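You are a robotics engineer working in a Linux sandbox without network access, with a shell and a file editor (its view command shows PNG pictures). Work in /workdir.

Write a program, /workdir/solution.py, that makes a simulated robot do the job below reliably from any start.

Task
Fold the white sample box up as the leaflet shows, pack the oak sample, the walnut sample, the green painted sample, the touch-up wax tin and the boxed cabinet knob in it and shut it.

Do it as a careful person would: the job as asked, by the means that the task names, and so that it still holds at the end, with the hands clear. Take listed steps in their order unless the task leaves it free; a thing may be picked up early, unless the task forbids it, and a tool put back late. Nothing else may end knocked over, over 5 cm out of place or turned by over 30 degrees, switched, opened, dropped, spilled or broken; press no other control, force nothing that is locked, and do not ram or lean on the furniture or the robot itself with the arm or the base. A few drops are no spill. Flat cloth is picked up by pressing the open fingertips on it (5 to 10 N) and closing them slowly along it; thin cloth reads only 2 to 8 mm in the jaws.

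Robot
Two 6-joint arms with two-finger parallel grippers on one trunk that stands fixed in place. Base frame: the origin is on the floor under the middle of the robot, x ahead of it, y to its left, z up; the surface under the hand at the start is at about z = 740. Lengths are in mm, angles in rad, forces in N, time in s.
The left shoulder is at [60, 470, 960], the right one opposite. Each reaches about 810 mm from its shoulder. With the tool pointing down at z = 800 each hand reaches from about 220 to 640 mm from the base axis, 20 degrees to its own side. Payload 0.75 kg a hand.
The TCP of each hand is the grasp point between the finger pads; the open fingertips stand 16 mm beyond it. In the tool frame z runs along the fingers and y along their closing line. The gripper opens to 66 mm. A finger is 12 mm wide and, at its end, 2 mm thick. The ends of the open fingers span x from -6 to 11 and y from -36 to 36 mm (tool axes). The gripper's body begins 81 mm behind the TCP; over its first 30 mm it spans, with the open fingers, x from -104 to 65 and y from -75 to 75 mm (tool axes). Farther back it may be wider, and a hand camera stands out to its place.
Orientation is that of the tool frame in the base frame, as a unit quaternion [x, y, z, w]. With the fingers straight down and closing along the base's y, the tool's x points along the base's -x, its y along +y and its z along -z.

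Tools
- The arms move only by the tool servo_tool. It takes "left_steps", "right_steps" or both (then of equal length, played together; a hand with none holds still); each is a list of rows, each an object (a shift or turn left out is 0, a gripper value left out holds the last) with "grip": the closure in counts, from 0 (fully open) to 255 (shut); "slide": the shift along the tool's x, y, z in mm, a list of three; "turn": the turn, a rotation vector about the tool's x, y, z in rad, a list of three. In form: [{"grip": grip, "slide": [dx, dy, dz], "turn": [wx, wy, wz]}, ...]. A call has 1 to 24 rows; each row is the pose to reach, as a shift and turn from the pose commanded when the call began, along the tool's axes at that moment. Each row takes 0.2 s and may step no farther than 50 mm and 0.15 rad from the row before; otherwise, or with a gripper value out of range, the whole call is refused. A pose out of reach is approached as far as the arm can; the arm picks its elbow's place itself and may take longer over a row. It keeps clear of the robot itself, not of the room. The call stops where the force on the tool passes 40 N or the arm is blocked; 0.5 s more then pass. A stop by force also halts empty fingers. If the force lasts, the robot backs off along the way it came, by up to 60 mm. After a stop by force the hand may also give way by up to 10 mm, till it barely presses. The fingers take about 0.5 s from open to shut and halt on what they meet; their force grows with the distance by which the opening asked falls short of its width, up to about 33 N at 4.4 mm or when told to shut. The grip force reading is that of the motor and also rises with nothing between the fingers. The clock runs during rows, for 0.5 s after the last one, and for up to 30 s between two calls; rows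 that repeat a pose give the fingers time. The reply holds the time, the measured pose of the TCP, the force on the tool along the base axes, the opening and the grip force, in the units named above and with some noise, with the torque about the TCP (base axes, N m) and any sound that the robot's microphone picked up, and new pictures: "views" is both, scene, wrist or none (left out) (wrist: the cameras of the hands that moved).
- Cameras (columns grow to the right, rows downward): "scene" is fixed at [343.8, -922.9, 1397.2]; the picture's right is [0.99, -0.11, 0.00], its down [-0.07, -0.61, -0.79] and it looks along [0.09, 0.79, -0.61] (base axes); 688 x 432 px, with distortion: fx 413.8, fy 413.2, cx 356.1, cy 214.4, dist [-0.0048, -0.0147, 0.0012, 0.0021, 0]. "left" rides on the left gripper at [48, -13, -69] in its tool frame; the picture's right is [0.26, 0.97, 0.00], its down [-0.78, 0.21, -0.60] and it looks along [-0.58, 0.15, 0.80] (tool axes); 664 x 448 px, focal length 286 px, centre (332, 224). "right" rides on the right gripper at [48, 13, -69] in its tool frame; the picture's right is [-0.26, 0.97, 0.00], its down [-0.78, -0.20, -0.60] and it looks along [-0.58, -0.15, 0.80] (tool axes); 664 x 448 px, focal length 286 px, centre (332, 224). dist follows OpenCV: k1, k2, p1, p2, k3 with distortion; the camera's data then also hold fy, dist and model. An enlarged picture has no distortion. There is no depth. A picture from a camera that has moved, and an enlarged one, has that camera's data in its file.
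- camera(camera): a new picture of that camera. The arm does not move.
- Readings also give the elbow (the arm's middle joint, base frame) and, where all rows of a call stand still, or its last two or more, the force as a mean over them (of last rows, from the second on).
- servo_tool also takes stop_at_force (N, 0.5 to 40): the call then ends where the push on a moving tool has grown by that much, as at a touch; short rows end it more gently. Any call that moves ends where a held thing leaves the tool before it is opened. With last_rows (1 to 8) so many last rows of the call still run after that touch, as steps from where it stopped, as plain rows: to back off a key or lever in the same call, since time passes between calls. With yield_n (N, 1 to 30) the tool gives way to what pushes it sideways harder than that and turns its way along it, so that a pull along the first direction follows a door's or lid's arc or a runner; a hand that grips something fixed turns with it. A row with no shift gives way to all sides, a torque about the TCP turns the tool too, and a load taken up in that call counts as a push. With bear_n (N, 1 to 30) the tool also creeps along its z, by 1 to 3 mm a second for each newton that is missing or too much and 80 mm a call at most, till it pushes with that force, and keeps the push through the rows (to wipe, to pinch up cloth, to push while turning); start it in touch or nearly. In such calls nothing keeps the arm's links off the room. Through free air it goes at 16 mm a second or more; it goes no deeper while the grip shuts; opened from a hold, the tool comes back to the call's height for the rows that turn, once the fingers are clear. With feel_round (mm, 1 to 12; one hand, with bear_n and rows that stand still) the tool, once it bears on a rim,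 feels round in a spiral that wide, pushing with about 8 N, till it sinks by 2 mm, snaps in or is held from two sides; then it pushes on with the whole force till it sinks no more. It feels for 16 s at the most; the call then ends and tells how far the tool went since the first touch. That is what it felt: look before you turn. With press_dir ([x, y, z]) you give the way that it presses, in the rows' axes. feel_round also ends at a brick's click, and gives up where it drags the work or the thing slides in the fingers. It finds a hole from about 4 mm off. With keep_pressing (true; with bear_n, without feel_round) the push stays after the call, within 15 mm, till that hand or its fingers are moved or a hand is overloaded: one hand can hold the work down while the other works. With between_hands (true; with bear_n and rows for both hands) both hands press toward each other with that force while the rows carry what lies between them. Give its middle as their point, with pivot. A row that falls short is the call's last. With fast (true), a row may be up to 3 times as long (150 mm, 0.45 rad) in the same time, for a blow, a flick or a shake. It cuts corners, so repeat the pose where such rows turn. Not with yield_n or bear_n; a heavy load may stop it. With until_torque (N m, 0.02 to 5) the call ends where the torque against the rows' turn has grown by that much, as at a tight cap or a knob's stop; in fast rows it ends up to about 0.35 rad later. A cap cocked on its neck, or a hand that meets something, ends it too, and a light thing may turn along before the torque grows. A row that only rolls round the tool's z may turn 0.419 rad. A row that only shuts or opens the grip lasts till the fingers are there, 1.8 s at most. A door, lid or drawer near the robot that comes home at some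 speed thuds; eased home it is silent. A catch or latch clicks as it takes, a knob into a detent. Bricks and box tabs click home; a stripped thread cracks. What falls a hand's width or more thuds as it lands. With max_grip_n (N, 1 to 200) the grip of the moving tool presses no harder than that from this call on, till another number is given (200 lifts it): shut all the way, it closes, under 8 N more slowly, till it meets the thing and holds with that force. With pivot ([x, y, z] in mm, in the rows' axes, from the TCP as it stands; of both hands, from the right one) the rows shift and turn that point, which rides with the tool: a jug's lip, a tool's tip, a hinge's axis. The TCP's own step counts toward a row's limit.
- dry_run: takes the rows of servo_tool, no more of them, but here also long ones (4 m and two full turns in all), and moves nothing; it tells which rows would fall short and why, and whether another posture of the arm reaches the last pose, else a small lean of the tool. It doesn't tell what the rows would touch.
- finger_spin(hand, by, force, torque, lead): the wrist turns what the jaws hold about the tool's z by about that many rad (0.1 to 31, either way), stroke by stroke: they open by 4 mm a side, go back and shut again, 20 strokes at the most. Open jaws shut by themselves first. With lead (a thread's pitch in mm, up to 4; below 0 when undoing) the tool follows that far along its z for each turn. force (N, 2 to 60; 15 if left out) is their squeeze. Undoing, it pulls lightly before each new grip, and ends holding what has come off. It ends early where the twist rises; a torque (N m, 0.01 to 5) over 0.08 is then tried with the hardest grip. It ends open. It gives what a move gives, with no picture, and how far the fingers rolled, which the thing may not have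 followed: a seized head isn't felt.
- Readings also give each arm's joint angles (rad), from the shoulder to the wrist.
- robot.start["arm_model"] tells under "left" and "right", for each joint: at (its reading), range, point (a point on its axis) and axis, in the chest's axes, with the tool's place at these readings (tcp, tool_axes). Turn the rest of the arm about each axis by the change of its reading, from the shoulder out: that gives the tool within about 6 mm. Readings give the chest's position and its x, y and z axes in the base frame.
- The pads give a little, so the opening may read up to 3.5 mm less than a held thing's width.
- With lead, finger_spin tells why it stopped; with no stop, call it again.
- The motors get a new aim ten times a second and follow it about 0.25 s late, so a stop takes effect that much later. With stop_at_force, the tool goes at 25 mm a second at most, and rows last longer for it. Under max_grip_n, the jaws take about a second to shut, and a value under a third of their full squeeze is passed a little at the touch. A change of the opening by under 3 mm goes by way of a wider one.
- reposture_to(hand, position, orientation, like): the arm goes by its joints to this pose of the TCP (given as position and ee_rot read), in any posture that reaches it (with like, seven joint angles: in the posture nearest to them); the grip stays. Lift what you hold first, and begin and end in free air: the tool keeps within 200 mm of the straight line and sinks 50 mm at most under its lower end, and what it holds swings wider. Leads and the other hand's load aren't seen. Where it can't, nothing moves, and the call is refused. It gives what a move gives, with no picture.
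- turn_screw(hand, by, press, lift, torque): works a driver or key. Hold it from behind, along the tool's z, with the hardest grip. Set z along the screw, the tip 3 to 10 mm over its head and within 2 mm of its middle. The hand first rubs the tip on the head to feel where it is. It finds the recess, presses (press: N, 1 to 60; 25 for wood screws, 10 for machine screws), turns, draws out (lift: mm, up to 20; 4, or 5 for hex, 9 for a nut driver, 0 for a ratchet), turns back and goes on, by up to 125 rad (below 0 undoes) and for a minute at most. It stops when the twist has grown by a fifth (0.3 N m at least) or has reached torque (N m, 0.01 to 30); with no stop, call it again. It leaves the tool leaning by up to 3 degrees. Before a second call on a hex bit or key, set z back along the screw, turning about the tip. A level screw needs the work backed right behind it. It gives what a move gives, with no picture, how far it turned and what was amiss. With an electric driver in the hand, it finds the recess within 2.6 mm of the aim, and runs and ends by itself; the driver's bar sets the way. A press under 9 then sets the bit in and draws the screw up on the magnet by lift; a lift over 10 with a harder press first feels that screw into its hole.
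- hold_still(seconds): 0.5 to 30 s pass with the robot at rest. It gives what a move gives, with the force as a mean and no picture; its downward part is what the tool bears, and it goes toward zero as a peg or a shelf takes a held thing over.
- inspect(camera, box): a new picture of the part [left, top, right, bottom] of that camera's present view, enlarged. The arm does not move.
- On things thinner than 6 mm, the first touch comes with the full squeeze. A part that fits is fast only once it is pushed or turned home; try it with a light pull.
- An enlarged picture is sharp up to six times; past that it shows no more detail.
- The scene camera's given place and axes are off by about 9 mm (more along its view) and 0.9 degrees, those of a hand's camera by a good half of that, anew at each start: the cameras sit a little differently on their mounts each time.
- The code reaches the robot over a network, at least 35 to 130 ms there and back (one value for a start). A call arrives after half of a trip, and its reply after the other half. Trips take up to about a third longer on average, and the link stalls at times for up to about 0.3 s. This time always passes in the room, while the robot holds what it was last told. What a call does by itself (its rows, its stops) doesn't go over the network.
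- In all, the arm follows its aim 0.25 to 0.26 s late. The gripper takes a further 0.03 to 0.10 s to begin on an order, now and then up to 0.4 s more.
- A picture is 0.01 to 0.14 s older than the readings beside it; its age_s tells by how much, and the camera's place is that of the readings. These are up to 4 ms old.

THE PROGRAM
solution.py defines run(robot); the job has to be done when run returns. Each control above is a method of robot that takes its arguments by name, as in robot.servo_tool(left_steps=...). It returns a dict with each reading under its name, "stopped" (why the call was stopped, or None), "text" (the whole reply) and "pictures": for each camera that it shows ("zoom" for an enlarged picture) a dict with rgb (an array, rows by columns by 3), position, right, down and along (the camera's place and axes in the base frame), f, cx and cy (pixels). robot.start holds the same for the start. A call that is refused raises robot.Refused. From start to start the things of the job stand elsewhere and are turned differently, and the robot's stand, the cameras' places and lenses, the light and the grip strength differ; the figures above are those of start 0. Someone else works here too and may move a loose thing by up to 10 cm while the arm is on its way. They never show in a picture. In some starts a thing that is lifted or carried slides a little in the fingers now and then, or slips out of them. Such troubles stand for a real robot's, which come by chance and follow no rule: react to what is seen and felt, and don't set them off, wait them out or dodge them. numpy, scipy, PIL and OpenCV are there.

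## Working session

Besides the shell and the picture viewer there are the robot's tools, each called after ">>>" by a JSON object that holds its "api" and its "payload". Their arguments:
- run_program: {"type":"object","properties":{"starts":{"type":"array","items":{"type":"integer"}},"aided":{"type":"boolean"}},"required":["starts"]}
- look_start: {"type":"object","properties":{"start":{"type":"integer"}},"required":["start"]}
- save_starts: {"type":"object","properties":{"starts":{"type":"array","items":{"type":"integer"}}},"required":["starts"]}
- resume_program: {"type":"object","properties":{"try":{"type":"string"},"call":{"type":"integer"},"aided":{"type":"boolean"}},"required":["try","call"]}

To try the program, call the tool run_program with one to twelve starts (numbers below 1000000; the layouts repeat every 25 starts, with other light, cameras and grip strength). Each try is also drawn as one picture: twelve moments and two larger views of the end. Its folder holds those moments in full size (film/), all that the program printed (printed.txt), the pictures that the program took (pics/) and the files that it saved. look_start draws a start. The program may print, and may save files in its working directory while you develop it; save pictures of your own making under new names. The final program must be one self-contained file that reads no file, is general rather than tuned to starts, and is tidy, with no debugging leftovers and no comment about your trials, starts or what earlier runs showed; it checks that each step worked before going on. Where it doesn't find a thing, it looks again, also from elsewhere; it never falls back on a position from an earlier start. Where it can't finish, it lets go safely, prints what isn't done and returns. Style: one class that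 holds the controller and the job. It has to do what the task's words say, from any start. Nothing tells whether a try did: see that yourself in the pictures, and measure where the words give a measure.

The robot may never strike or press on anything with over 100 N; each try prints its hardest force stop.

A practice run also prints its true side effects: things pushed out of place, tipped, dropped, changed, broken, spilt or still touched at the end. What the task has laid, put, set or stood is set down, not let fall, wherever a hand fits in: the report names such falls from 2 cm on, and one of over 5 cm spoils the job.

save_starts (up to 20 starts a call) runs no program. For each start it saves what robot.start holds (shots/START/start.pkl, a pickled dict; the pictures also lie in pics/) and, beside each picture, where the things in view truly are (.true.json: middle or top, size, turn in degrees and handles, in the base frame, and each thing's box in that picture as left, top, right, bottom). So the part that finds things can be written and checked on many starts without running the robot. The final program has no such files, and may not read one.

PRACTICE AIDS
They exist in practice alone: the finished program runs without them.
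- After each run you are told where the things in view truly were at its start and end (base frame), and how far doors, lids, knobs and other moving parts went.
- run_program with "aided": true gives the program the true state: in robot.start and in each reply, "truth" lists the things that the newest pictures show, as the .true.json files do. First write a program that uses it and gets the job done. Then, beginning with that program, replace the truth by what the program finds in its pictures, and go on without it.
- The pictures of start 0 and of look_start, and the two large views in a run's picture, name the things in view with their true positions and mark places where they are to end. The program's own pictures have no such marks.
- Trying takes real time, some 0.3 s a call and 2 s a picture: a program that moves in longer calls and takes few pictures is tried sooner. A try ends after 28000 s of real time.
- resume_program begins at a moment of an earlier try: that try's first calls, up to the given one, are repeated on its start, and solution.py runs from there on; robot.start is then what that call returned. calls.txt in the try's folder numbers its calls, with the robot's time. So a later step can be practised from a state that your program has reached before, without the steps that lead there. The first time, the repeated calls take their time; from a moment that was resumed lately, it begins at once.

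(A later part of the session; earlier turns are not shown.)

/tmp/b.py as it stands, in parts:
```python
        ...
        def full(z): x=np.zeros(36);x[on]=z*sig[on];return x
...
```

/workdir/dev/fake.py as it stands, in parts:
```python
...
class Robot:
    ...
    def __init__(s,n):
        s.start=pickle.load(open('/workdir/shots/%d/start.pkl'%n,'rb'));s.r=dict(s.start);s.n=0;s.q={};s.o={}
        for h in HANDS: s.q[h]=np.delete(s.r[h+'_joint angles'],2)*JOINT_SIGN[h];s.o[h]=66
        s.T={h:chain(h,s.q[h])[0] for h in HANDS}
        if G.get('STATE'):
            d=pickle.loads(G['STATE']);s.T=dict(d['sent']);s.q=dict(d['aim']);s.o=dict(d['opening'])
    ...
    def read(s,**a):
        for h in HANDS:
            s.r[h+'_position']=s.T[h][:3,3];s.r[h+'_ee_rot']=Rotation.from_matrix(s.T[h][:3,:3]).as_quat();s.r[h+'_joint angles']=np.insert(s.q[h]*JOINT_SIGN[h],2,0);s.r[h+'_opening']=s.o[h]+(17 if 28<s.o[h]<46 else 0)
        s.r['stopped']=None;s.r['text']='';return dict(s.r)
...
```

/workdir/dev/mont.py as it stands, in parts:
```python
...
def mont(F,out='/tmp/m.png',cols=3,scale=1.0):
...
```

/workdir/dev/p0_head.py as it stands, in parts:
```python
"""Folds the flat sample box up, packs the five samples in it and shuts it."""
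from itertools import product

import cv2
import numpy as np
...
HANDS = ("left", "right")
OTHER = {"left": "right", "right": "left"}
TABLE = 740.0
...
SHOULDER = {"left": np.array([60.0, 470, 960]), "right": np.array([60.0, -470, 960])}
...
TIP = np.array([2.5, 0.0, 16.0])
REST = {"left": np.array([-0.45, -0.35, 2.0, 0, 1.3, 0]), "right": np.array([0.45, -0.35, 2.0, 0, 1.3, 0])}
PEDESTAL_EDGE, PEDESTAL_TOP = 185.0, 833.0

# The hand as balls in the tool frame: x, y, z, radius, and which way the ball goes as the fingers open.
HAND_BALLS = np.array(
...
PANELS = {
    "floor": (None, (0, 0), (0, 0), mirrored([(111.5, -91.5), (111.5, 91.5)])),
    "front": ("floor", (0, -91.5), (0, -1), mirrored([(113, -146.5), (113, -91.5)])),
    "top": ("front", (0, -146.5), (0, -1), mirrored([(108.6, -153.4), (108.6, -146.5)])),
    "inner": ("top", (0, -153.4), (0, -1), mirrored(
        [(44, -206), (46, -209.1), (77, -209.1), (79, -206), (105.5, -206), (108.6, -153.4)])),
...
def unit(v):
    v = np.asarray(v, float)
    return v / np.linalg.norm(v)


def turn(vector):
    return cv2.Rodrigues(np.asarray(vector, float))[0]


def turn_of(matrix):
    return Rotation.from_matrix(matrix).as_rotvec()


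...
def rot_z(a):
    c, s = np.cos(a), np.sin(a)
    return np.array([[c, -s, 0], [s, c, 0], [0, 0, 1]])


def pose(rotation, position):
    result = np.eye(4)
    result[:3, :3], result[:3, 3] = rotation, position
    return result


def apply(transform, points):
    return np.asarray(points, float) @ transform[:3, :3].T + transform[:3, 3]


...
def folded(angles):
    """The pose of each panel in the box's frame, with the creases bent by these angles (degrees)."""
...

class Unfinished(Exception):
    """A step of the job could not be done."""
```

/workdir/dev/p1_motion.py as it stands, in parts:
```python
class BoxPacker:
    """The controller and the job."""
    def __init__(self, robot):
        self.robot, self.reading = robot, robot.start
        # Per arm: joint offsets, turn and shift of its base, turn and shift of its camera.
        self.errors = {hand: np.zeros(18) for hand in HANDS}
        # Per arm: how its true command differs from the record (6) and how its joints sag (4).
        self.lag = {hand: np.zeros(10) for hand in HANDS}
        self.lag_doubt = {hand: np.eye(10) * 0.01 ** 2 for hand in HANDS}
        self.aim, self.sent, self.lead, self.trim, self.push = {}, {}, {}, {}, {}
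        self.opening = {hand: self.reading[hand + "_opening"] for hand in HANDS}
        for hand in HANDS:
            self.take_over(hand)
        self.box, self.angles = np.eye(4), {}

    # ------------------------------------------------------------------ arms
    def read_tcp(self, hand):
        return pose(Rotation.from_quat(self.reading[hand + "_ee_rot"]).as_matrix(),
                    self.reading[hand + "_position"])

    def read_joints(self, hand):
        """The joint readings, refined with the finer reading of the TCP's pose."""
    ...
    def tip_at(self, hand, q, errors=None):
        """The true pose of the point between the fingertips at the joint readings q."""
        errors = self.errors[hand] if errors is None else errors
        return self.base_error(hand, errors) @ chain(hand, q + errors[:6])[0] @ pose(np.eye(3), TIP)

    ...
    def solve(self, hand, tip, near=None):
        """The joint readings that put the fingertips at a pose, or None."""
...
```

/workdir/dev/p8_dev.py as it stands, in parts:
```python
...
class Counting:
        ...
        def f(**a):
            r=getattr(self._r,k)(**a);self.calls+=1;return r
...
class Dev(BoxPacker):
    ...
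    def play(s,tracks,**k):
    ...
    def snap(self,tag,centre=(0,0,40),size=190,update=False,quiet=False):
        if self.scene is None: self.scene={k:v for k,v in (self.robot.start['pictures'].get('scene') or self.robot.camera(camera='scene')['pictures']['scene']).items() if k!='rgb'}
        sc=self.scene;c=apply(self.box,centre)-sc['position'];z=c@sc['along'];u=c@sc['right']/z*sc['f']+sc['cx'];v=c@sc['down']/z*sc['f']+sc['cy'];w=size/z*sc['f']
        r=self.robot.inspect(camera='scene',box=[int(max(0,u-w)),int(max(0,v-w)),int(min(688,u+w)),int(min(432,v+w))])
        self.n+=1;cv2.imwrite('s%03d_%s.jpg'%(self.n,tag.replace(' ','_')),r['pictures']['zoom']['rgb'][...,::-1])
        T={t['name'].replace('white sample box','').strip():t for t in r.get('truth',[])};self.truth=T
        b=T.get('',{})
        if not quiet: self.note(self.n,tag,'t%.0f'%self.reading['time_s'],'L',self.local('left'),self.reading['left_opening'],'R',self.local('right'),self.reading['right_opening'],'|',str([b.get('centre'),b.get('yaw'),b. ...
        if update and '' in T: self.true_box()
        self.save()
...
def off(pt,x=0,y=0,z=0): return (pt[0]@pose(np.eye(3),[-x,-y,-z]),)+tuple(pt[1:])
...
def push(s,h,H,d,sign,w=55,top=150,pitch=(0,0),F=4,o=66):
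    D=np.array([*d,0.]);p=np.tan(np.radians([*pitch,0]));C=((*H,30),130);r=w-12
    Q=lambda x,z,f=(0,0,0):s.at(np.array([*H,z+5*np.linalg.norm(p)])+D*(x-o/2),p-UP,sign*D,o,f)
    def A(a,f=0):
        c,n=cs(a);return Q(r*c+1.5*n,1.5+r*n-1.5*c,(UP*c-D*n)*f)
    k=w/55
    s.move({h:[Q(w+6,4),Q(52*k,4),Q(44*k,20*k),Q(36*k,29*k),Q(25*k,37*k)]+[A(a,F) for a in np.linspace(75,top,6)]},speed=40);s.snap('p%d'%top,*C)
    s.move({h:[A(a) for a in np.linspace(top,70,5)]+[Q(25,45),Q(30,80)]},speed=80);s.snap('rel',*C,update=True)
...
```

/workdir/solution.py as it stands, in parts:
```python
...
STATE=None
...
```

>>> {"api": "run_program", "payload": {"starts": [20], "aided": true}}

```text
start 20: the program ran to its end; ended at 60 s after 36 calls; force stops 0; side effects: none; picture: runs/065_start20/film.png
truly, at the start (base frame, mm): white sample box middle [390.0, 54.0, 741.0], turned 36.0 degrees; oak sample middle [335.0, -238.0, 749.0], turned -93.0 degrees; white sample box inside top [389.0, 55.0, 743.0], turned 36.0 degrees; walnut sample middle [516.0, -293.0, 749.0], turned -53.0 degrees; green painted sample middle [656.0, -285.0, 749.0], turned 135.0 degrees; touch-up wax tin middle [418.0, 521.0, 750.0], turned 81.0 degrees; boxed cabinet knob middle [513.0, 312.0, 752.0], turned 8.0 degrees; white sample box back wall middle [320.0, 150.0, 741.0], turned to -0.0 degrees (shut 90.0, open 0.0); white sample box right back ear middle [434.0, 230.0, 741.0], turned to 0.0 degrees (shut 90.0, open 0.0); white sample box right side middle [503.0, 135.0, 741.0], turned to 0.0 degrees (shut 90.0, open 0.0); white sample box lid middle [253.0, 243.0, 741.0], turned to -0.0 degrees (shut 90.0, open 0.0); white sample box right lid wing middle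 [356.0, 321.0, 741.0], turned to 0.0 degrees (shut 90.0, open 0.0); white sample box left back ear middle [208.0, 68.0, 741.0], turned to 0.0 degrees (shut 90.0, open 0.0); white sample box left side middle [277.0, -28.0, 741.0], turned to 0.0 degrees (shut 90.0, open 0.0); white sample box left front ear middle [346.0, -123.0, 741.0], turned to -0.0 degrees (shut 90.0, open 0.0); white sample box left lid wing middle [147.0, 170.0, 741.0], turned to 0.0 degrees (shut 90.0, open 0.0)
truly, at the end (base frame, mm): white sample box middle [390.0, 54.0, 741.0], turned 36.0 degrees; oak sample middle [335.0, -238.0, 749.0], turned -93.0 degrees; white sample box inside top [389.0, 55.0, 743.0], turned 36.0 degrees; walnut sample middle [516.0, -293.0, 749.0], turned -53.0 degrees; green painted sample middle [656.0, -285.0, 749.0], turned 135.0 degrees; touch-up wax tin middle [418.0, 521.0, 750.0], turned 81.0 degrees; boxed cabinet knob middle [513.0, 312.0, 752.0], turned 8.0 degrees; white sample box right lid wing middle [356.0, 321.0, 741.0], turned to 0.0 degrees (shut 90.0, open 0.0); white sample box lid middle [253.0, 243.0, 741.0], turned to -0.0 degrees (shut 90.0, open 0.0); white sample box lid flap middle [189.0, 332.0, 741.0], turned to 0.0 degrees (shut 90.0, open 0.0); white sample box right back ear middle [434.0, 230.0, 741.0], turned to 0.0 degrees (shut 90.0, open 0.0); white sample box back wall middle [320.0, 150.0, 741.0], turned to -0.0 degrees (shut 90.0, open 0.0); white sample box left front ear middle [346.0, -123.0, 741.0], turned to -0.0 degrees (shut 90.0, open 0.0); white sample box left lid wing middle [147.0, 170.0, 741.0], turned to 0.0 degrees (shut 90.0, open 0.0); white sample box right side middle [503.0, 135.0, 741.0], turned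 to 0.0 degrees (shut 90.0, open 0.0); white sample box left back ear middle [208.0, 68.0, 741.0], turned to 0.0 degrees (shut 90.0, open 0.0)
truly, parts that move: white sample box back wall turns from 90 (shut) to 0 (open) degrees: -0 at the start, -0 to -0 on the way, -0 at the end; white sample box right back ear turns from 90 (shut) to 0 (open) degrees: 0 at the start, 0 to 0 on the way, 0 at the end; white sample box right side turns from 90 (shut) to 0 (open) degrees: 0 at the start, 0 to 0 on the way, 0 at the end; white sample box lid turns from 90 (shut) to 0 (open) degrees: -0 at the start, -0 to -0 on the way, -0 at the end; white sample box right lid wing turns from 90 (shut) to 0 (open) degrees: 0 at the start, 0 to 0 on the way, 0 at the end; white sample box left back ear turns from 90 (shut) to 0 (open) degrees: 0 at the start, 0 to 0 on the way, 0 at the end; white sample box left side turns from 90 (shut) to 0 (open) degrees: 0 at the start, 0 to 0 on the way, 0 at the end; white sample box left front ear turns from 90 (shut) to 0 (open) degrees: -0 at the start, -0 to -0 on the way, -0 at the end
```

```bash
cd /workdir; python3 - <<'E'
import pickle,glob,sys
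sys.path.insert(0,'dev');from mont import mont
V=pickle.load(open(sorted(glob.glob('runs/*/views.pkl'))[-1],'rb'))
mont([v['p']['rgb'] for v in V],cols=6,scale=.48)
print([t for v in V for t in v['truth'] if 'leaf' in t['name']][:1])
E
```

```text
[]
```

View /tmp/m.png

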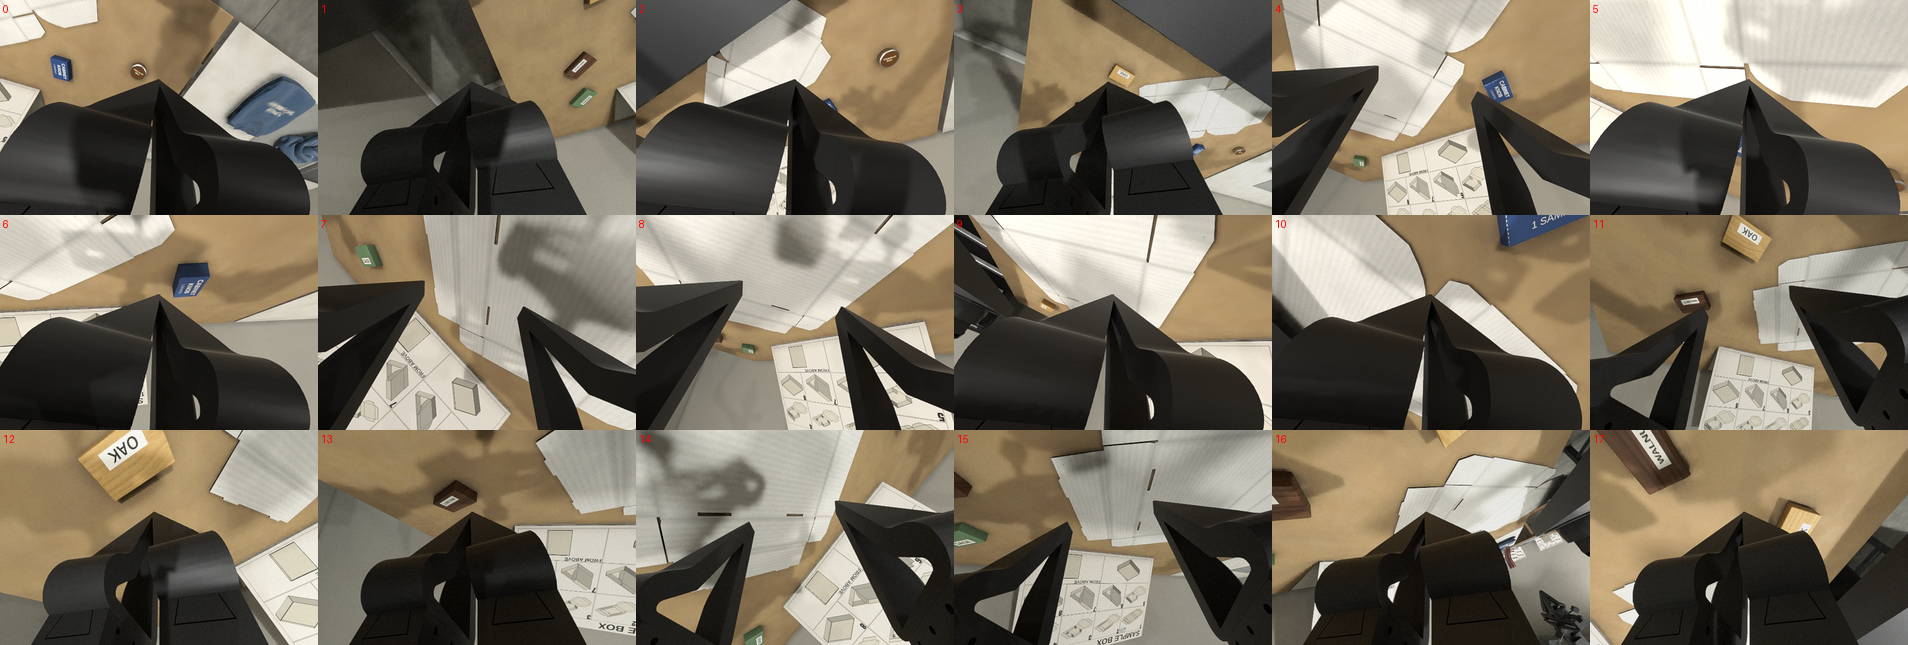

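```bash
cd /workdir; cat > /tmp/a.py <<'E'
import pickle,json,glob,numpy as np,cv2,sys
sys.path.insert(0,'dev');from mont import mont
np.set_printoptions(precision=2,suppress=True,linewidth=200)
S={};crops={}
for n in range(25):
  for h in('left','right'):
    im=cv2.imread('shots/%d/pics/000_%s.png'%(n,h))[...,::-1];T=json.load(open('shots/%d/pics/000_%s.true.json'%(n,h)))
    T=T if isinstance(T,list) else T['things']
    L=np.log(cv2.GaussianBlur(im,(0,0),1)+8.);f=np.dstack([L[...,0]-L[...,2],L[...,0]-L[...,1],L[...,1]])
    t=np.median(f[(f[...,0]>.35)&(f[...,2]>4)],0);S.setdefault('table',[]).append(t)
    top=f[:160];m=(top[...,0]<.3)&(top[...,2]>t[2]+.1)
    if m.sum()>3000: S.setdefault('card',[]).append(np.median(top[m],0));S.setdefault('card-t',[]).append(np.median(top[m],0)-t)
    for x in T:
        k=x['name'].split()[0]
        if k in('oak','walnut','green','touch-up','boxed') and 'box' in x:
            a,b,c,d=x['box'];w=max(c-a,d-b)*3//4+4;cx,cy=(a+c)//2,(b+d)//2
            crops.setdefault(k,[]).append(cv2.resize(cv2.getRectSubPix(im.copy(),(2*w,2*w),(cx,cy)),(110,110),interpolation=cv2.INTER_CUBIC))
            S.setdefault(k,[]).append(np.median(f[b+(d-b)//4:d-(d-b)//4+1,a+(c-a)//4:c-(c-a)//4+1].reshape(-1,3),0)-t)
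for k,v in S.items(): print(k,len(v),*np.nanpercentile(v,[0,20,50,80,100],axis=0))
mont([c for k in crops for c in (crops[k]+[np.zeros((110,110,3),'u1')]*17)[:17]],cols=17)
E
python3 /tmp/a.py
```

```text
table 50 [0.37 0.1  4.57] [0.44 0.15 4.78] [0.48 0.16 4.87] [0.51 0.18 4.96] [0.63 0.27 5.13]
card 50 [-0.03 -0.05  5.01] [ 0.02 -0.02  5.19] [0.07 0.01 5.3 ] [0.09 0.03 5.37] [0.26 0.11 5.56]
card-t 50 [-0.44 -0.17  0.25] [-0.43 -0.16  0.33] [-0.42 -0.16  0.42] [-0.41 -0.15  0.49] [-0.16 -0.05  0.67]
touch-up 21 [-0.16 -0.05 -0.75] [-0.04  0.01 -0.59] [ 0.04  0.04 -0.52] [ 0.18  0.11 -0.42] [ 0.28  0.18 -0.15]
boxed 18 [-1.08 -0.43 -1.27] [-0.98 -0.37 -0.7 ] [-0.93 -0.35 -0.52] [-0.76 -0.28 -0.28] [-0.51 -0.16 -0.06]
oak 22 [ 0.01 -0.   -0.2 ] [0.14 0.02 0.12] [0.16 0.03 0.18] [0.18 0.04 0.22] [0.18 0.04 0.31]
walnut 25 [-0.38 -0.15 -1.09] [ 0.02  0.09 -0.83] [ 0.05  0.1  -0.6 ] [ 0.07  0.12 -0.51] [ 0.51  0.28 -0.15]
green 26 [-0.41 -0.38 -0.97] [-0.4  -0.37 -0.17] [-0.39 -0.34 -0.03] [-0.38 -0.32  0.07] [-0.25 -0.2   0.14]
```

View /tmp/m.png

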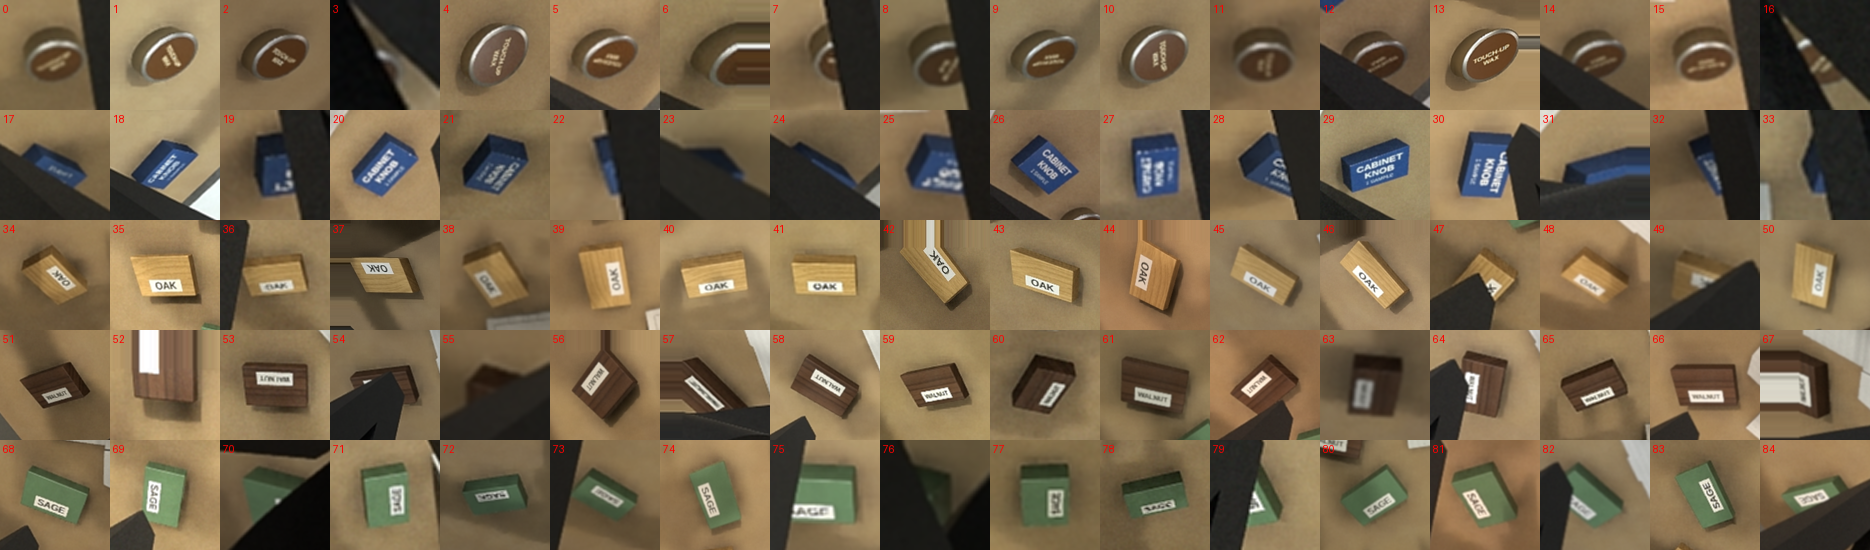

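```bash
cd /workdir; cat > /tmp/a.py <<'E'
import pickle,numpy as np,cv2,sys
exec(open('dev/p0_head.py').read())
sys.path.insert(0,'dev');from mont import mont
np.set_printoptions(precision=2,suppress=True,linewidth=200)
M={};C=[]
for h in HANDS:
    Ms=[];X=[]
    for n in range(25):
        r=pickle.load(open('shots/%d/start.pkl'%n,'rb'));p=r['pictures'][h];T=pose(Rotation.from_quat(r[h+'_ee_rot']).as_matrix(),r[h+'_position'])
        Ms.append(np.linalg.inv(T)@pose(np.array([p['right'],p['down'],p['along']]).T,p['position']))
        if n in(4,5,7,8): C+=[cv2.resize(p['rgb'][125:235,a:a+110],None,fx=2,fy=2,interpolation=cv2.INTER_CUBIC) for a in(165,390)]
    m=np.mean(Ms,0);print(h,repr(turn_of(m[:3,:3]).round(4).tolist()),m[:3,3],p['cx'],p['cy'],p.keys())
mont(C,cols=8)
E
python3 /tmp/a.py
```

```text
left [-0.5438, -0.4183, 1.2635] [ 47.82 -12.73 -69.09] 332.0 224.0 dict_keys(['position', 'right', 'down', 'along', 'f', 'cx', 'cy', 'age_s', 'rgb'])
right [-0.4482, -0.5823, 1.7595] [ 47.79  12.69 -69.08] 332.0 224.0 dict_keys(['position', 'right', 'down', 'along', 'f', 'cx', 'cy', 'age_s', 'rgb'])
```

View /tmp/m.png

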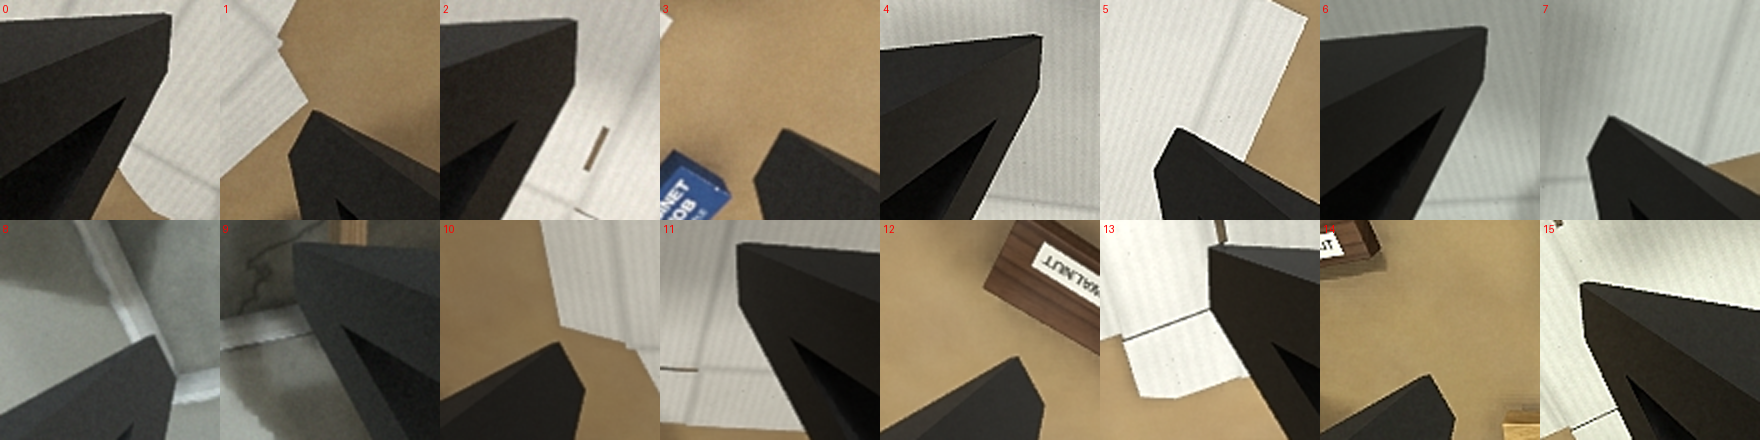

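```bash
cd /workdir; cp -r dev dev_old; python3 - <<'E'
s=open('dev/p0_head.py').read()
s=s.replace('''class Unfinished(Exception):''','''def panel_chart():
    """A chart of the flat blank that holds the number of the panel at each half millimetre."""
    chart = np.zeros((1600, 1600), np.uint8)
    for number, panel in enumerate(PANELS.values(), 1):
        cv2.fillPoly(chart, [np.int32(np.multiply(panel[3], 2) + 800.5)], number)
    return chart


def panel_at(points):
    index = np.int32(np.clip(points[:, :2] * 2 + 800.5, 0, 1599))
    return CHART[index[:, 1], index[:, 0]]


def rim_points():
    """Points along the rims of all panels and the slots: rows of the panel's index, u, v and the way out."""
    rims = [(index, panel[3]) for index, panel in enumerate(PANELS.values())]
    rims += [(0, [(u, -86.7), (u, -82.3), (u + 37, -82.3), (u + 37, -86.7)]) for u in (-80, 43)]
    rows = []
    for index, rim in rims:
        for a, b in zip(np.array(rim), np.roll(rim, -1, axis=0)):
            count, way = int(np.linalg.norm(b - a) / 5), unit(b - a)
            rows += [(index, *(a + (b - a) * (k + 0.5) / count), way[1], -way[0]) for k in range(count)]
    return np.array(rows)


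def sample(image, pixels, interpolation=cv2.INTER_LINEAR):
    return cv2.remap(image, np.float32(pixels), None, interpolation)


def cell_of(points):
    """Where points lie on the map of the table: column and row."""
    return (np.asarray(points)[..., :2] - GROUND[0, 0, :2]) / CELL


def best_match(chart, shapes, ring, turns, allowed):
    """The turn and the place at which some shapes, and not the ring round them, cover most of a map."""
    half = int((max(np.linalg.norm(shape, axis=1).max() for shape in shapes) + ring) / CELL) + 1
    best = (-np.inf,)
    for angle in turns:
        inside = np.zeros((2 * half + 1,) * 2, np.uint8)
        for shape in shapes:
            cv2.fillPoly(inside, [np.int32(shape @ rot_z(angle)[:2, :2].T / CELL + half + 0.5)], 1)
        pattern = 2.0 * inside - (cv2.distanceTransform(1 - inside, cv2.DIST_L2, 3) <= ring / CELL)
        score = np.where(allowed, cv2.filter2D(chart, -1, pattern, borderType=cv2.BORDER_CONSTANT), -np.inf)
        if score.max() > best[0]:
            best = score.max(), angle, GROUND.reshape(-1, 3)[score.argmax()]
    return best[1:]


CHART, RIMS = panel_chart(), rim_points()


class Unfinished(Exception):''')
s=s.replace('''# The hand as balls''','''# The hand cameras on their mounts (turn, place), and the corners of the open fingertips that they see.
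MOUNT = {"left": ([-0.5438, -0.4183, 1.2635], [47.8, -12.7, -69.1]),
         "right": ([-0.4482, -0.5823, 1.7595], [47.8, 12.7, -69.1])}
TIP_CORNERS = np.array([[-5.5, -33, 0], [-5.5, 33, 0]])
OPEN = 66.0

# The map of the table, and what a pixel's colour may stand for.
CELL = 4.0
GROUND = np.dstack(np.meshgrid(np.arange(60, 1000, CELL), np.arange(-800, 800, CELL), TABLE))
UNKNOWN, BARE, CARD, YELLOW, BROWN, GREEN, BLUE = range(7)

# The hand as balls''')
s=s.replace('from itertools import product\n','from itertools import product\nfrom types import SimpleNamespace\n')
open('dev/p0_head.py','w').write(s)
s=open('dev/p1_motion.py').read()
s=s.replace("self.box, self.angles = np.eye(4), {}\n","self.box, self.angles = pose(np.eye(3), [400, 0, TABLE]), dict.fromkeys(PANELS, 0.0)\n        self.table_colour, self.fingers = {}, {}\n")
open('dev/p1_motion.py','w').write(s)
E
cat > dev/p3_see.py <<'E'
    # ------------------------------------------------------------------ pictures

    def camera_at(self, hand, q):
        errors, (rotation, place) = self.errors[hand], MOUNT[hand]
        return self.tip_at(hand, q) @ pose(turn(errors[12:15]) @ turn(rotation), place + errors[15:18] - TIP)

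    def project(self, view, points):
        """Where points show in a view; those behind the camera land far outside it."""
        camera = self.camera_at(view.hand, view.q)
        local = (points - camera[:3, 3]) @ camera[:3, :3]
        return np.where(local[..., 2:] > 15, local[..., :2] / np.maximum(local[..., 2:], 15) * view.f + view.centre, -999)

    def picture(self, hand):
        """A view from the camera of a hand at rest."""
        self.play({hand: [(self.aim[hand], self.opening[hand], self.push[hand])]}, views="wrist")
        shot, other = self.reading["pictures"][hand], OTHER[hand]
        return SimpleNamespace(hand=hand, q=self.read_joints(hand), rgb=shot["rgb"], f=shot["f"], kinds=None,
                               centre=np.array([shot["cx"], shot["cy"]]) - 0.5,
                               other=(other, self.read_joints(other), self.opening[other]))

    @staticmethod
    def colours(view, blur=1.0):
        """How warm, how red and how light each pixel is."""
        red, green, blue = np.log(cv2.GaussianBlur(np.float32(view.rgb), (0, 0), blur) + 8).transpose(2, 0, 1)
        return np.dstack([red - blue, red - green - 0.36 * (red - blue), green])

    def learn_camera(self, views):
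        """Learns from some views of one camera the table's colour and what the open fingers hide."""
        hand, colours = views[0].hand, np.array([self.colours(view) for view in views])
        lit = colours[colours[..., 2] > np.percentile(colours[..., 2], 95) - 1]
        self.table_colour[hand] = table = np.median(lit[lit[:, 0] > np.percentile(lit[:, 0], 90) - 0.12], axis=0)
        light = np.percentile([view.rgb[..., 0] for view in views], 75, axis=0)
        dark = cv2.morphologyEx(np.uint8(light > 0.72 * np.exp(table[2])), cv2.MORPH_OPEN, np.ones((3, 3))) == 0
        parts = cv2.connectedComponents(np.uint8(dark))[1]
        self.fingers[hand] = dark & np.isin(parts, parts[-1])
        for view in views:
            view.kinds = None

    def kinds(self, view):
        """What each pixel of a view shows, by its colour next to the table's."""
        if view.kinds is None:
            hidden, balls = np.uint8(self.fingers[view.hand]), self.balls(*view.other)
            local = apply(np.linalg.inv(self.camera_at(view.hand, view.q)), balls[:, :3])
            for pixel, radius, place in zip(self.project(view, balls[:, :3]), balls[:, 3] + 4, local):
                if place[2] > 0.45 * np.linalg.norm(place) and place[2] > 30:
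                    cv2.circle(hidden, np.int32(pixel), int(view.f * radius / place[2] * 1.15), 1, -1)
            view.clear = cv2.erode(1 - hidden, np.ones((7, 7)), borderValue=0)
            warm, red, light = (self.colours(view) - self.table_colour[view.hand]).transpose(2, 0, 1)
            view.kinds = view.clear * np.uint8(np.select(
                [warm < -0.68, red < -0.1, (red > 0.045) & (warm > -0.25), light < -0.9, warm > 0.09, warm > -0.15,
                 (warm < -0.25) & (light > -0.45)], [BLUE, GREEN, BROWN, UNKNOWN, YELLOW, BARE, CARD], UNKNOWN))
        return view.kinds

    def from_above(self, view):
        """What a view shows at each cell of the map of the table."""
        return sample(self.kinds(view), self.project(view, GROUND), cv2.INTER_NEAREST)

    # ------------------------------------------------------------------ seeing the box

    def panel_poses(self):
        poses = folded(self.angles)
        return self.box @ np.array([poses[name] for name in PANELS])

    def first_card(self, eye, points):
        """At what share of the way from the eye to each point the line of sight meets card."""
        nearest = np.full(len(points), np.inf)
        for number, back in enumerate(np.linalg.inv(self.panel_poses()), 1):
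            start, ways = apply(back, eye), (points - eye) @ back[:3, :3].T
            share = (1.5 - start[2]) / (ways[:, 2] + 1e-9)
            hit = (share > 0) & (panel_at(start + share[:, None] * ways) == number)
            nearest[hit] = np.minimum(nearest, share)[hit]
        return nearest

    def rims_in_view(self, view):
        """The rim points where a white face should end against a brown cut edge or the table."""
        index, eye = RIMS[:, 0].astype(int), self.camera_at(view.hand, view.q)[:3, 3]
        poses = self.panel_poses()[index]
        height = np.sum((eye - poses[:, :3, 3]) * poses[:, :3, 2], axis=1) - 1.5
        local = np.c_[RIMS[:, 1:3], 3.0 * (height > 0), np.ones(len(RIMS))]
        points, out = np.einsum("nij,nj->ni", poses[:, :3], local), np.einsum("nij,nj->ni", poses[:, :3, :2], RIMS[:, 3:])
        distance = np.linalg.norm(eye - points, axis=1)
        pixels = self.project(view, points)
        along = self.project(view, points + np.cross(out, poses[:, :3, 2])) - pixels
        scale = np.linalg.norm(along, axis=1) + 1e-9
        normals = along[:, ::-1] * [1, -1] / scale[:, None]
        breadth = np.sum(normals * (self.project(view, points + out) - pixels), axis=1)
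        cut = (panel_at(RIMS[:, 1:3] + 2.4 * RIMS[:, 3:]) == 0) | (index == 0) & (np.abs(RIMS[:, 1]) < 90) & (
            np.abs(RIMS[:, 2]) < 88)
        cut_shows = cut & (3 * np.sum(out * (eye - points), axis=1) / distance ** 2 * view.f > 1.2)
        beyond = points + out * 2.4 + poses[:, :3, 2] * np.where(height > 0, -1.5, 1.5)[:, None]
        inside = points - out * (4 / (np.abs(breadth) + 0.05))[:, None]
        shows = ((cut_shows | np.isinf(self.first_card(eye, beyond)) | cut & (index == 0)) & (np.abs(breadth) > 0.15)
                 & (self.first_card(eye, points) > 1 - 3 / distance) & (self.first_card(eye, inside) > 1 - 3 / distance)
                 & (sample(view.clear, pixels[None], cv2.INTER_NEAREST)[0] > 0))
        return SimpleNamespace(index=index[shows], local=local[shows], pixels=pixels[shows],
                               normals=(normals * np.sign(breadth)[:, None])[shows],
                               weights=np.minimum(1, scale / 2)[shows] * np.where(cut, 1, 0.3)[shows])

    def find_rims(self, view, reach):
        """Looks across each rim point for the end of the white, up to so many pixels away."""
        self.kinds(view)
        rims = self.rims_in_view(view)
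        rims.offsets, rims.found = np.zeros(len(rims.index)), np.zeros(len(rims.index), bool)
        if len(rims.index):
            steps = np.arange(-reach - 3, reach + 3.1, 0.5)
            lines = rims.pixels[:, None] + rims.normals[:, None] * steps[:, None]
            along, image = (rims.normals[:, ::-1] * [1, -1])[:, None], np.float32(view.rgb) + 8
            red, green, blue = (sum(sample(image, lines + k * along) for k in (-2, 0, 2)) / 3 + 1).transpose(2, 0, 1)
            clear, table = sample(view.clear, lines, cv2.INTER_NEAREST) > 0, self.table_colour[view.hand]
            warm = np.log(red / blue) - table[0]
            likely = (clear[:, :-12] & clear[:, 12:] & (warm[:, :-12] < -0.25) & (warm[:, 9:-3] > warm[:, :-12] + 0.04)
                      & (np.log(green[:, :-12]) > table[2] - 0.7))
            drop = likely * np.minimum(0.5, (blue[:, 3:-9] - blue[:, 9:-3]) / blue[:, :-12])
            steps, rows, slope = steps[6:-6], np.arange(len(lines)), blue[:, 5:-7] - blue[:, 7:-5]
            at = np.argmax(drop * (1 - 0.5 * np.abs(steps) / reach), axis=1)
            rims.found = drop[rows, at] > 0.14
            for _ in range(4):
                at = np.clip(at, 1, len(steps) - 2)
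                before, peak, after = around = np.array([slope[rows, at + k] for k in (-1, 0, 1)])
                rims.offsets = steps[at] + np.clip((before - after) / (4 * (before - 2 * peak + after) - 1e-6), -0.5, 0.5)
                at += np.argmax(around, axis=0) - 1
        rims.targets = rims.pixels + rims.normals * rims.offsets[:, None]
        return rims

    def agreement(self, views, names=PANELS, reach=2.5):
        """How much of these panels' rims is found where it should be, and how much should show."""
        found = shown = 0.0
        for view in views:
            rims = self.find_rims(view, reach)
            weights = rims.weights * np.isin(rims.index, [list(PANELS).index(name) for name in names])
            found, shown = found + weights @ (rims.found & (np.abs(rims.offsets) < reach - 0.4)), shown + weights.sum()
        return found, shown

    def finger_corners(self, view):
        """Where the corners of the two fingertips show."""
        pixels, corners = np.argwhere(self.fingers[view.hand])[:, ::-1], []
        for corner in TIP_CORNERS:
            guess, beyond = self.project(view, apply(self.tip_at(view.hand, view.q), [corner, corner * [2, 0.9, 1]]))
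            near = pixels[np.linalg.norm(pixels - guess, axis=1) < 45]
            corners.append(near[np.argsort(near @ (beyond - guess))[-6:]].mean(axis=0) if len(near) else guess)
        return np.array(corners)

    def fit(self, views, reaches, creases=(), arms=False):
        """Fits the box's pose, some creases and, if asked, the errors of the arms to the rims in the views."""
        box, angles = self.box, dict(self.angles)
        doubt = np.r_[20, 20, 0.1, [6.0] * len(creases), np.tile(ERROR_DOUBT, 2 * arms)]
        state = np.r_[np.zeros(3 + len(creases)), *(self.errors[hand] / ERROR_DOUBT for hand in HANDS if arms)]
        corners = [(view, self.finger_corners(view)) for view in {v.hand: v for v in views if arms}.values()]

        def misses(state):
            x = state * doubt
            self.box = pose(rot_z(x[2]) @ box[:3, :3], box[:3, 3] + [x[0], x[1], 0])
            self.angles.update({name: angles[name] + change for name, change in zip(creases, x[3:])})
            if arms:
                self.errors = dict(zip(HANDS, x[-36:].reshape(2, 18)))
            poses = self.panel_poses()[:, :3]
            return np.concatenate(
                [np.sum((self.project(view, np.einsum("nij,nj->ni", poses[r.index], r.local)) - r.targets) * r.normals, 1)
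                 for view, r in zip(views, rims)]
                + [(self.project(view, apply(self.tip_at(view.hand, view.q), TIP_CORNERS)) - seen).ravel()
                   for view, seen in corners])

        for reach in reaches:
            rims = [self.find_rims(view, reach) for view in views]
            weights = np.concatenate([r.weights * r.found / 4 for r in rims] + [np.ones(4)] * len(corners))
            miss, spread = misses(state), max(reach / 5, 0.7)
            slopes = np.array([misses(state + step) - miss for step in np.eye(len(state)) / 1000]).T * 1000
            change = np.zeros(len(state))
            for _ in range(5):
                weighted = slopes.T * weights / (spread ** 2 + (miss + slopes @ change) ** 2)
                change = -np.linalg.solve(weighted @ slopes + np.eye(len(state)), weighted @ miss + state)
            state = state + change
            misses(state)

    def match_box(self, views, turns, distance):
        """Finds the box roughly, by its outline on the map, within these turns and this distance."""
        eye = self.camera_at(views[0].hand, views[0].q)[:3, 3]
        chart = sum(np.float32(kinds == CARD) - (kinds == BARE) for kinds in map(self.from_above, views))
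        shapes = []
        for placed, panel in zip(self.panel_poses(), PANELS.values()):
            ways = apply(placed, [(*corner, 1.5) for corner in panel[3]]) - eye
            shapes.append((eye + ways * (TABLE - eye[2]) / ways[:, 2:] - self.box[:3, 3])[:, :2])
        near = np.linalg.norm(GROUND - self.box[:3, 3], axis=2) < distance
        angle, place = best_match(np.sign(chart), shapes, 30, turns, near)
        self.box = pose(rot_z(angle) @ self.box[:3, :3], place)

E
python3 - <<'E'
s=open('/workdir/dev/p0_head.py').read()
s=s.replace("PEDESTAL_EDGE,","ERROR_DOUBT = np.repeat([0.05, 0.005, 3, 0.008, 3.5], [6, 3, 3, 3, 3])\nPEDESTAL_EDGE,",1)
open('/workdir/dev/p0_head.py','w').write(s)
E
cat > dev/off.py <<'E'
# offline helpers
import pickle,glob,sys,os,time
sys.path.insert(0,'/workdir/dev');from mont import mont
os.makedirs('/tmp/fk',exist_ok=True);os.chdir('/tmp/fk');STATE=None
exec(''.join(open(f).read() for f in sorted(glob.glob('/workdir/dev/p[0-8]*.py'))))
np.set_printoptions(precision=2)
BP=pickle.load(open('/workdir/dev/blankposes.pkl','rb'));IT=pickle.load(open('/workdir/dev/items.pkl','rb'))
def packer():
    class R: start=pickle.load(open('/workdir/shots/13/start.pkl','rb'));Refused=0
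    return BoxPacker(R)
PAL=np.uint8([(0,0,0),(150,120,80),(255,255,255),(255,255,0),(200,0,0),(0,200,0),(0,0,255)])
E
cat >> dev/p8_dev.py <<'E'
def overlay(s,v,reach=4):
    im=v.rgb.copy();r=s.find_rims(v,reach)
    for p,f,o in zip(r.pixels,r.found,r.offsets): cv2.circle(im,np.int32(p*4),5,(255,0,0) if not f else (0,200,0) if abs(o)<1 else (0,80,255),-1,cv2.LINE_AA,2)
    return im
E
cat > /tmp/a.py <<'E'
exec(open('/workdir/dev/off.py').read())
V=pickle.load(open('/workdir/runs/065_start20/views.pkl','rb'));s=packer()
st=pickle.load(open('/workdir/shots/20/start.pkl','rb'));s.reading=st
V+=[dict(hand=h,q=s.read_joints(h),qo=s.read_joints(OTHER[h]),p=st['pictures'][h],opening=66) for h in HANDS]
V=[SimpleNamespace(hand=v['hand'],q=v['q'],rgb=v['p']['rgb'],f=v['p']['f'],kinds=None,centre=np.array([331.5,223.5]),other=(OTHER[v['hand']],v['qo'],66)) for v in V if v['opening']>60]
t=time.time()
for h in HANDS: s.learn_camera([v for v in V if v.hand==h])
s.match_box(V,np.radians(np.arange(0,360,4)),260);print(s.box[:2,3],np.degrees(turn_of(s.box[:3,:3])[2]),BP[20],time.time()-t)
s.fit(V,(35,35,25,25,15,15,8,4,3),arms=True);print(s.box[:2,3],np.degrees(turn_of(s.box[:3,:3])[2]),s.agreement(V),time.time()-t)
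for h in HANDS: print(s.errors[h]/ERROR_DOUBT)
mont([overlay(s,v) for v in V]+[PAL[v.kinds] for v in V[2:6]],cols=4,scale=.7)
E
python3 /tmp/a.py
```

```text
[396.  52.] 36.00000000000001 (array([389.86,  53.53]), np.float64(0.6247470832323669)) 1.010249376296997
[385.41  55.86] 36.38125725356716 (np.float64(569.0087124444188), np.float64(581.2051332598261)) 2.2557952404022217
[-0.03 -0.12  0.09  0.14  0.62  0.29  0.1   0.03 -0.    0.07  0.04 -0.2   0.85 -0.24  0.02 -0.7   0.89  0.77]
[ 0.29  0.19 -0.19 -0.4   0.26 -0.23 -0.01  0.13  0.03  0.01 -0.07  0.98 -0.12  0.68 -0.13  0.76  0.67 -1.75]
```

View /tmp/m.png

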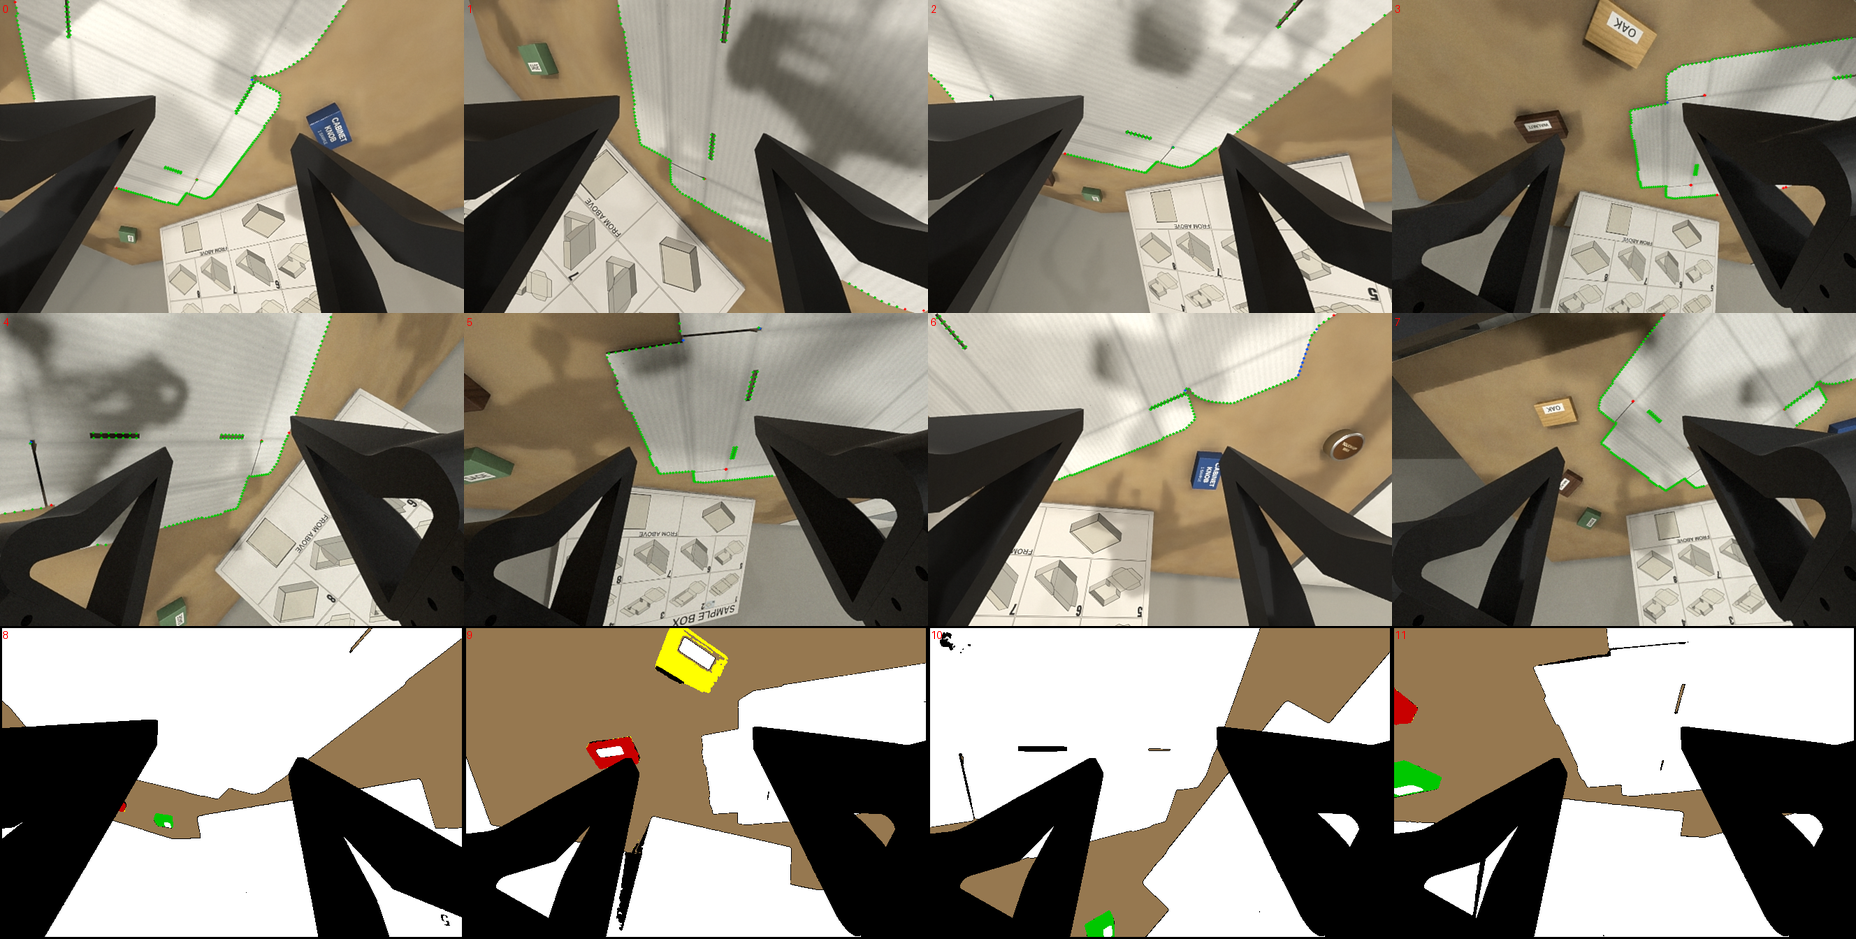

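```bash
cd /workdir; cat > /tmp/a.py <<'E'
exec(open('/workdir/dev/off.py').read())
for n in range(25):
    o=[]
    for k,t in IT[n].items():
        c=np.array(t['centre'][:2]);h='left' if c[1]>0 else 'right';d=c-SHOULDER[h][:2];a=(t['yaw']-np.degrees(np.arctan2(d[1],d[0]))+90)%180-90
        o.append('%s(%d,%d) %d/%d'%(k[0],*c,np.linalg.norm(d),a))
    print(n,*o)
E
python3 /tmp/a.py
```

```text
0 o(684,-341) 637/17 w(493,-543) 439/-72 g(526,-393) 472/49 t(610,271) 584/-18 b(528,390) 474/85
1 o(395,-427) 337/66 w(327,-330) 301/-49 g(509,-410) 452/-38 t(320,424) 264/70 b(430,522) 373/-9
2 o(635,-477) 575/81 w(442,-387) 390/58 g(712,-221) 697/-24 t(340,414) 285/-86 b(613,436) 554/60
3 o(265,-481) 205/75 w(431,-398) 377/69 g(634,-410) 577/79 t(568,402) 512/-3 b(481,325) 445/-49
4 o(494,-247) 487/-12 w(664,-222) 652/-38 g(664,-306) 625/-40 t(366,465) 306/21 b(630,502) 570/-70
5 o(627,-210) 623/-11 w(501,-486) 441/-33 g(593,-365) 543/21 t(450,522) 393/84 b(530,310) 496/-1
6 o(557,-333) 515/-21 w(365,-435) 307/-72 g(448,-309) 420/-18 t(400,491) 340/10 b(678,232) 662/13
7 o(625,-247) 607/62 w(461,-310) 431/16 g(613,-404) 556/62 t(579,375) 527/-53 b(716,480) 656/-54
8 o(557,-353) 510/57 w(354,-435) 296/76 g(765,-301) 724/-28 t(619,287) 588/17 b(519,372) 469/26
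9 o(278,-311) 269/-17 w(502,-434) 443/28 g(675,-216) 665/68 t(601,448) 541/-36 b(495,368) 446/65
10 o(312,-323) 291/23 w(694,-153) 708/-61 g(490,-295) 464/-24 t(386,504) 327/-76 b(565,423) 507/9
11 o(339,-469) 279/-68 w(495,-416) 438/57 g(584,-389) 530/-75 t(333,301) 321/70 b(550,458) 490/74
12 o(351,-407) 297/-59 w(488,-432) 429/-73 g(614,-408) 557/-5 t(694,240) 674/31 b(566,328) 525/-75
13 o(318,-321) 297/3 w(674,-273) 644/-42 g(477,-297) 451/-2 t(464,543) 410/-37 b(399,433) 341/76
14 o(288,-404) 237/-1 w(493,-361) 446/-47 g(526,-499) 466/-52 t(503,512) 444/59 b(552,293) 522/43
15 o(525,-503) 466/-50 w(600,-340) 555/-87 g(427,-425) 369/2 t(659,429) 600/33 b(707,219) 693/27
16 o(572,-361) 523/19 w(397,-351) 357/57 g(446,-503) 387/-83 t(279,353) 248/-18 b(618,354) 569/86
17 o(525,-420) 467/49 w(501,-296) 474/-35 g(601,-270) 576/-72 t(472,409) 416/-35 b(633,386) 579/-12
18 o(593,-393) 538/29 w(392,-411) 337/-78 g(673,-285) 640/4 t(630,294) 596/-43 b(525,314) 490/7
19 o(414,-434) 355/-36 w(519,-367) 470/-88 g(582,-471) 522/-48 t(545,367) 495/8 b(398,333) 364/-29
20 o(335,-238) 359/46 w(516,-293) 489/-74 g(656,-285) 624/-62 t(418,521) 361/72 b(513,312) 479/27
21 o(606,-457) 546/-78 w(660,-325) 617/15 g(468,-381) 417/-5 t(483,303) 454/-42 b(637,374) 584/52
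22 o(546,-420) 488/-88 w(386,-491) 326/-13 g(739,-219) 723/-9 t(359,355) 320/58 b(563,314) 526/28
23 o(451,-355) 407/-44 w(632,-285) 601/-5 g(722,-419) 663/37 t(500,347) 456/-66 b(564,459) 504/-67
24 o(392,-369) 347/34 w(645,-480) 585/-13 g(575,-354) 527/16 t(599,440) 539/-32 b(458,335) 420/32
```

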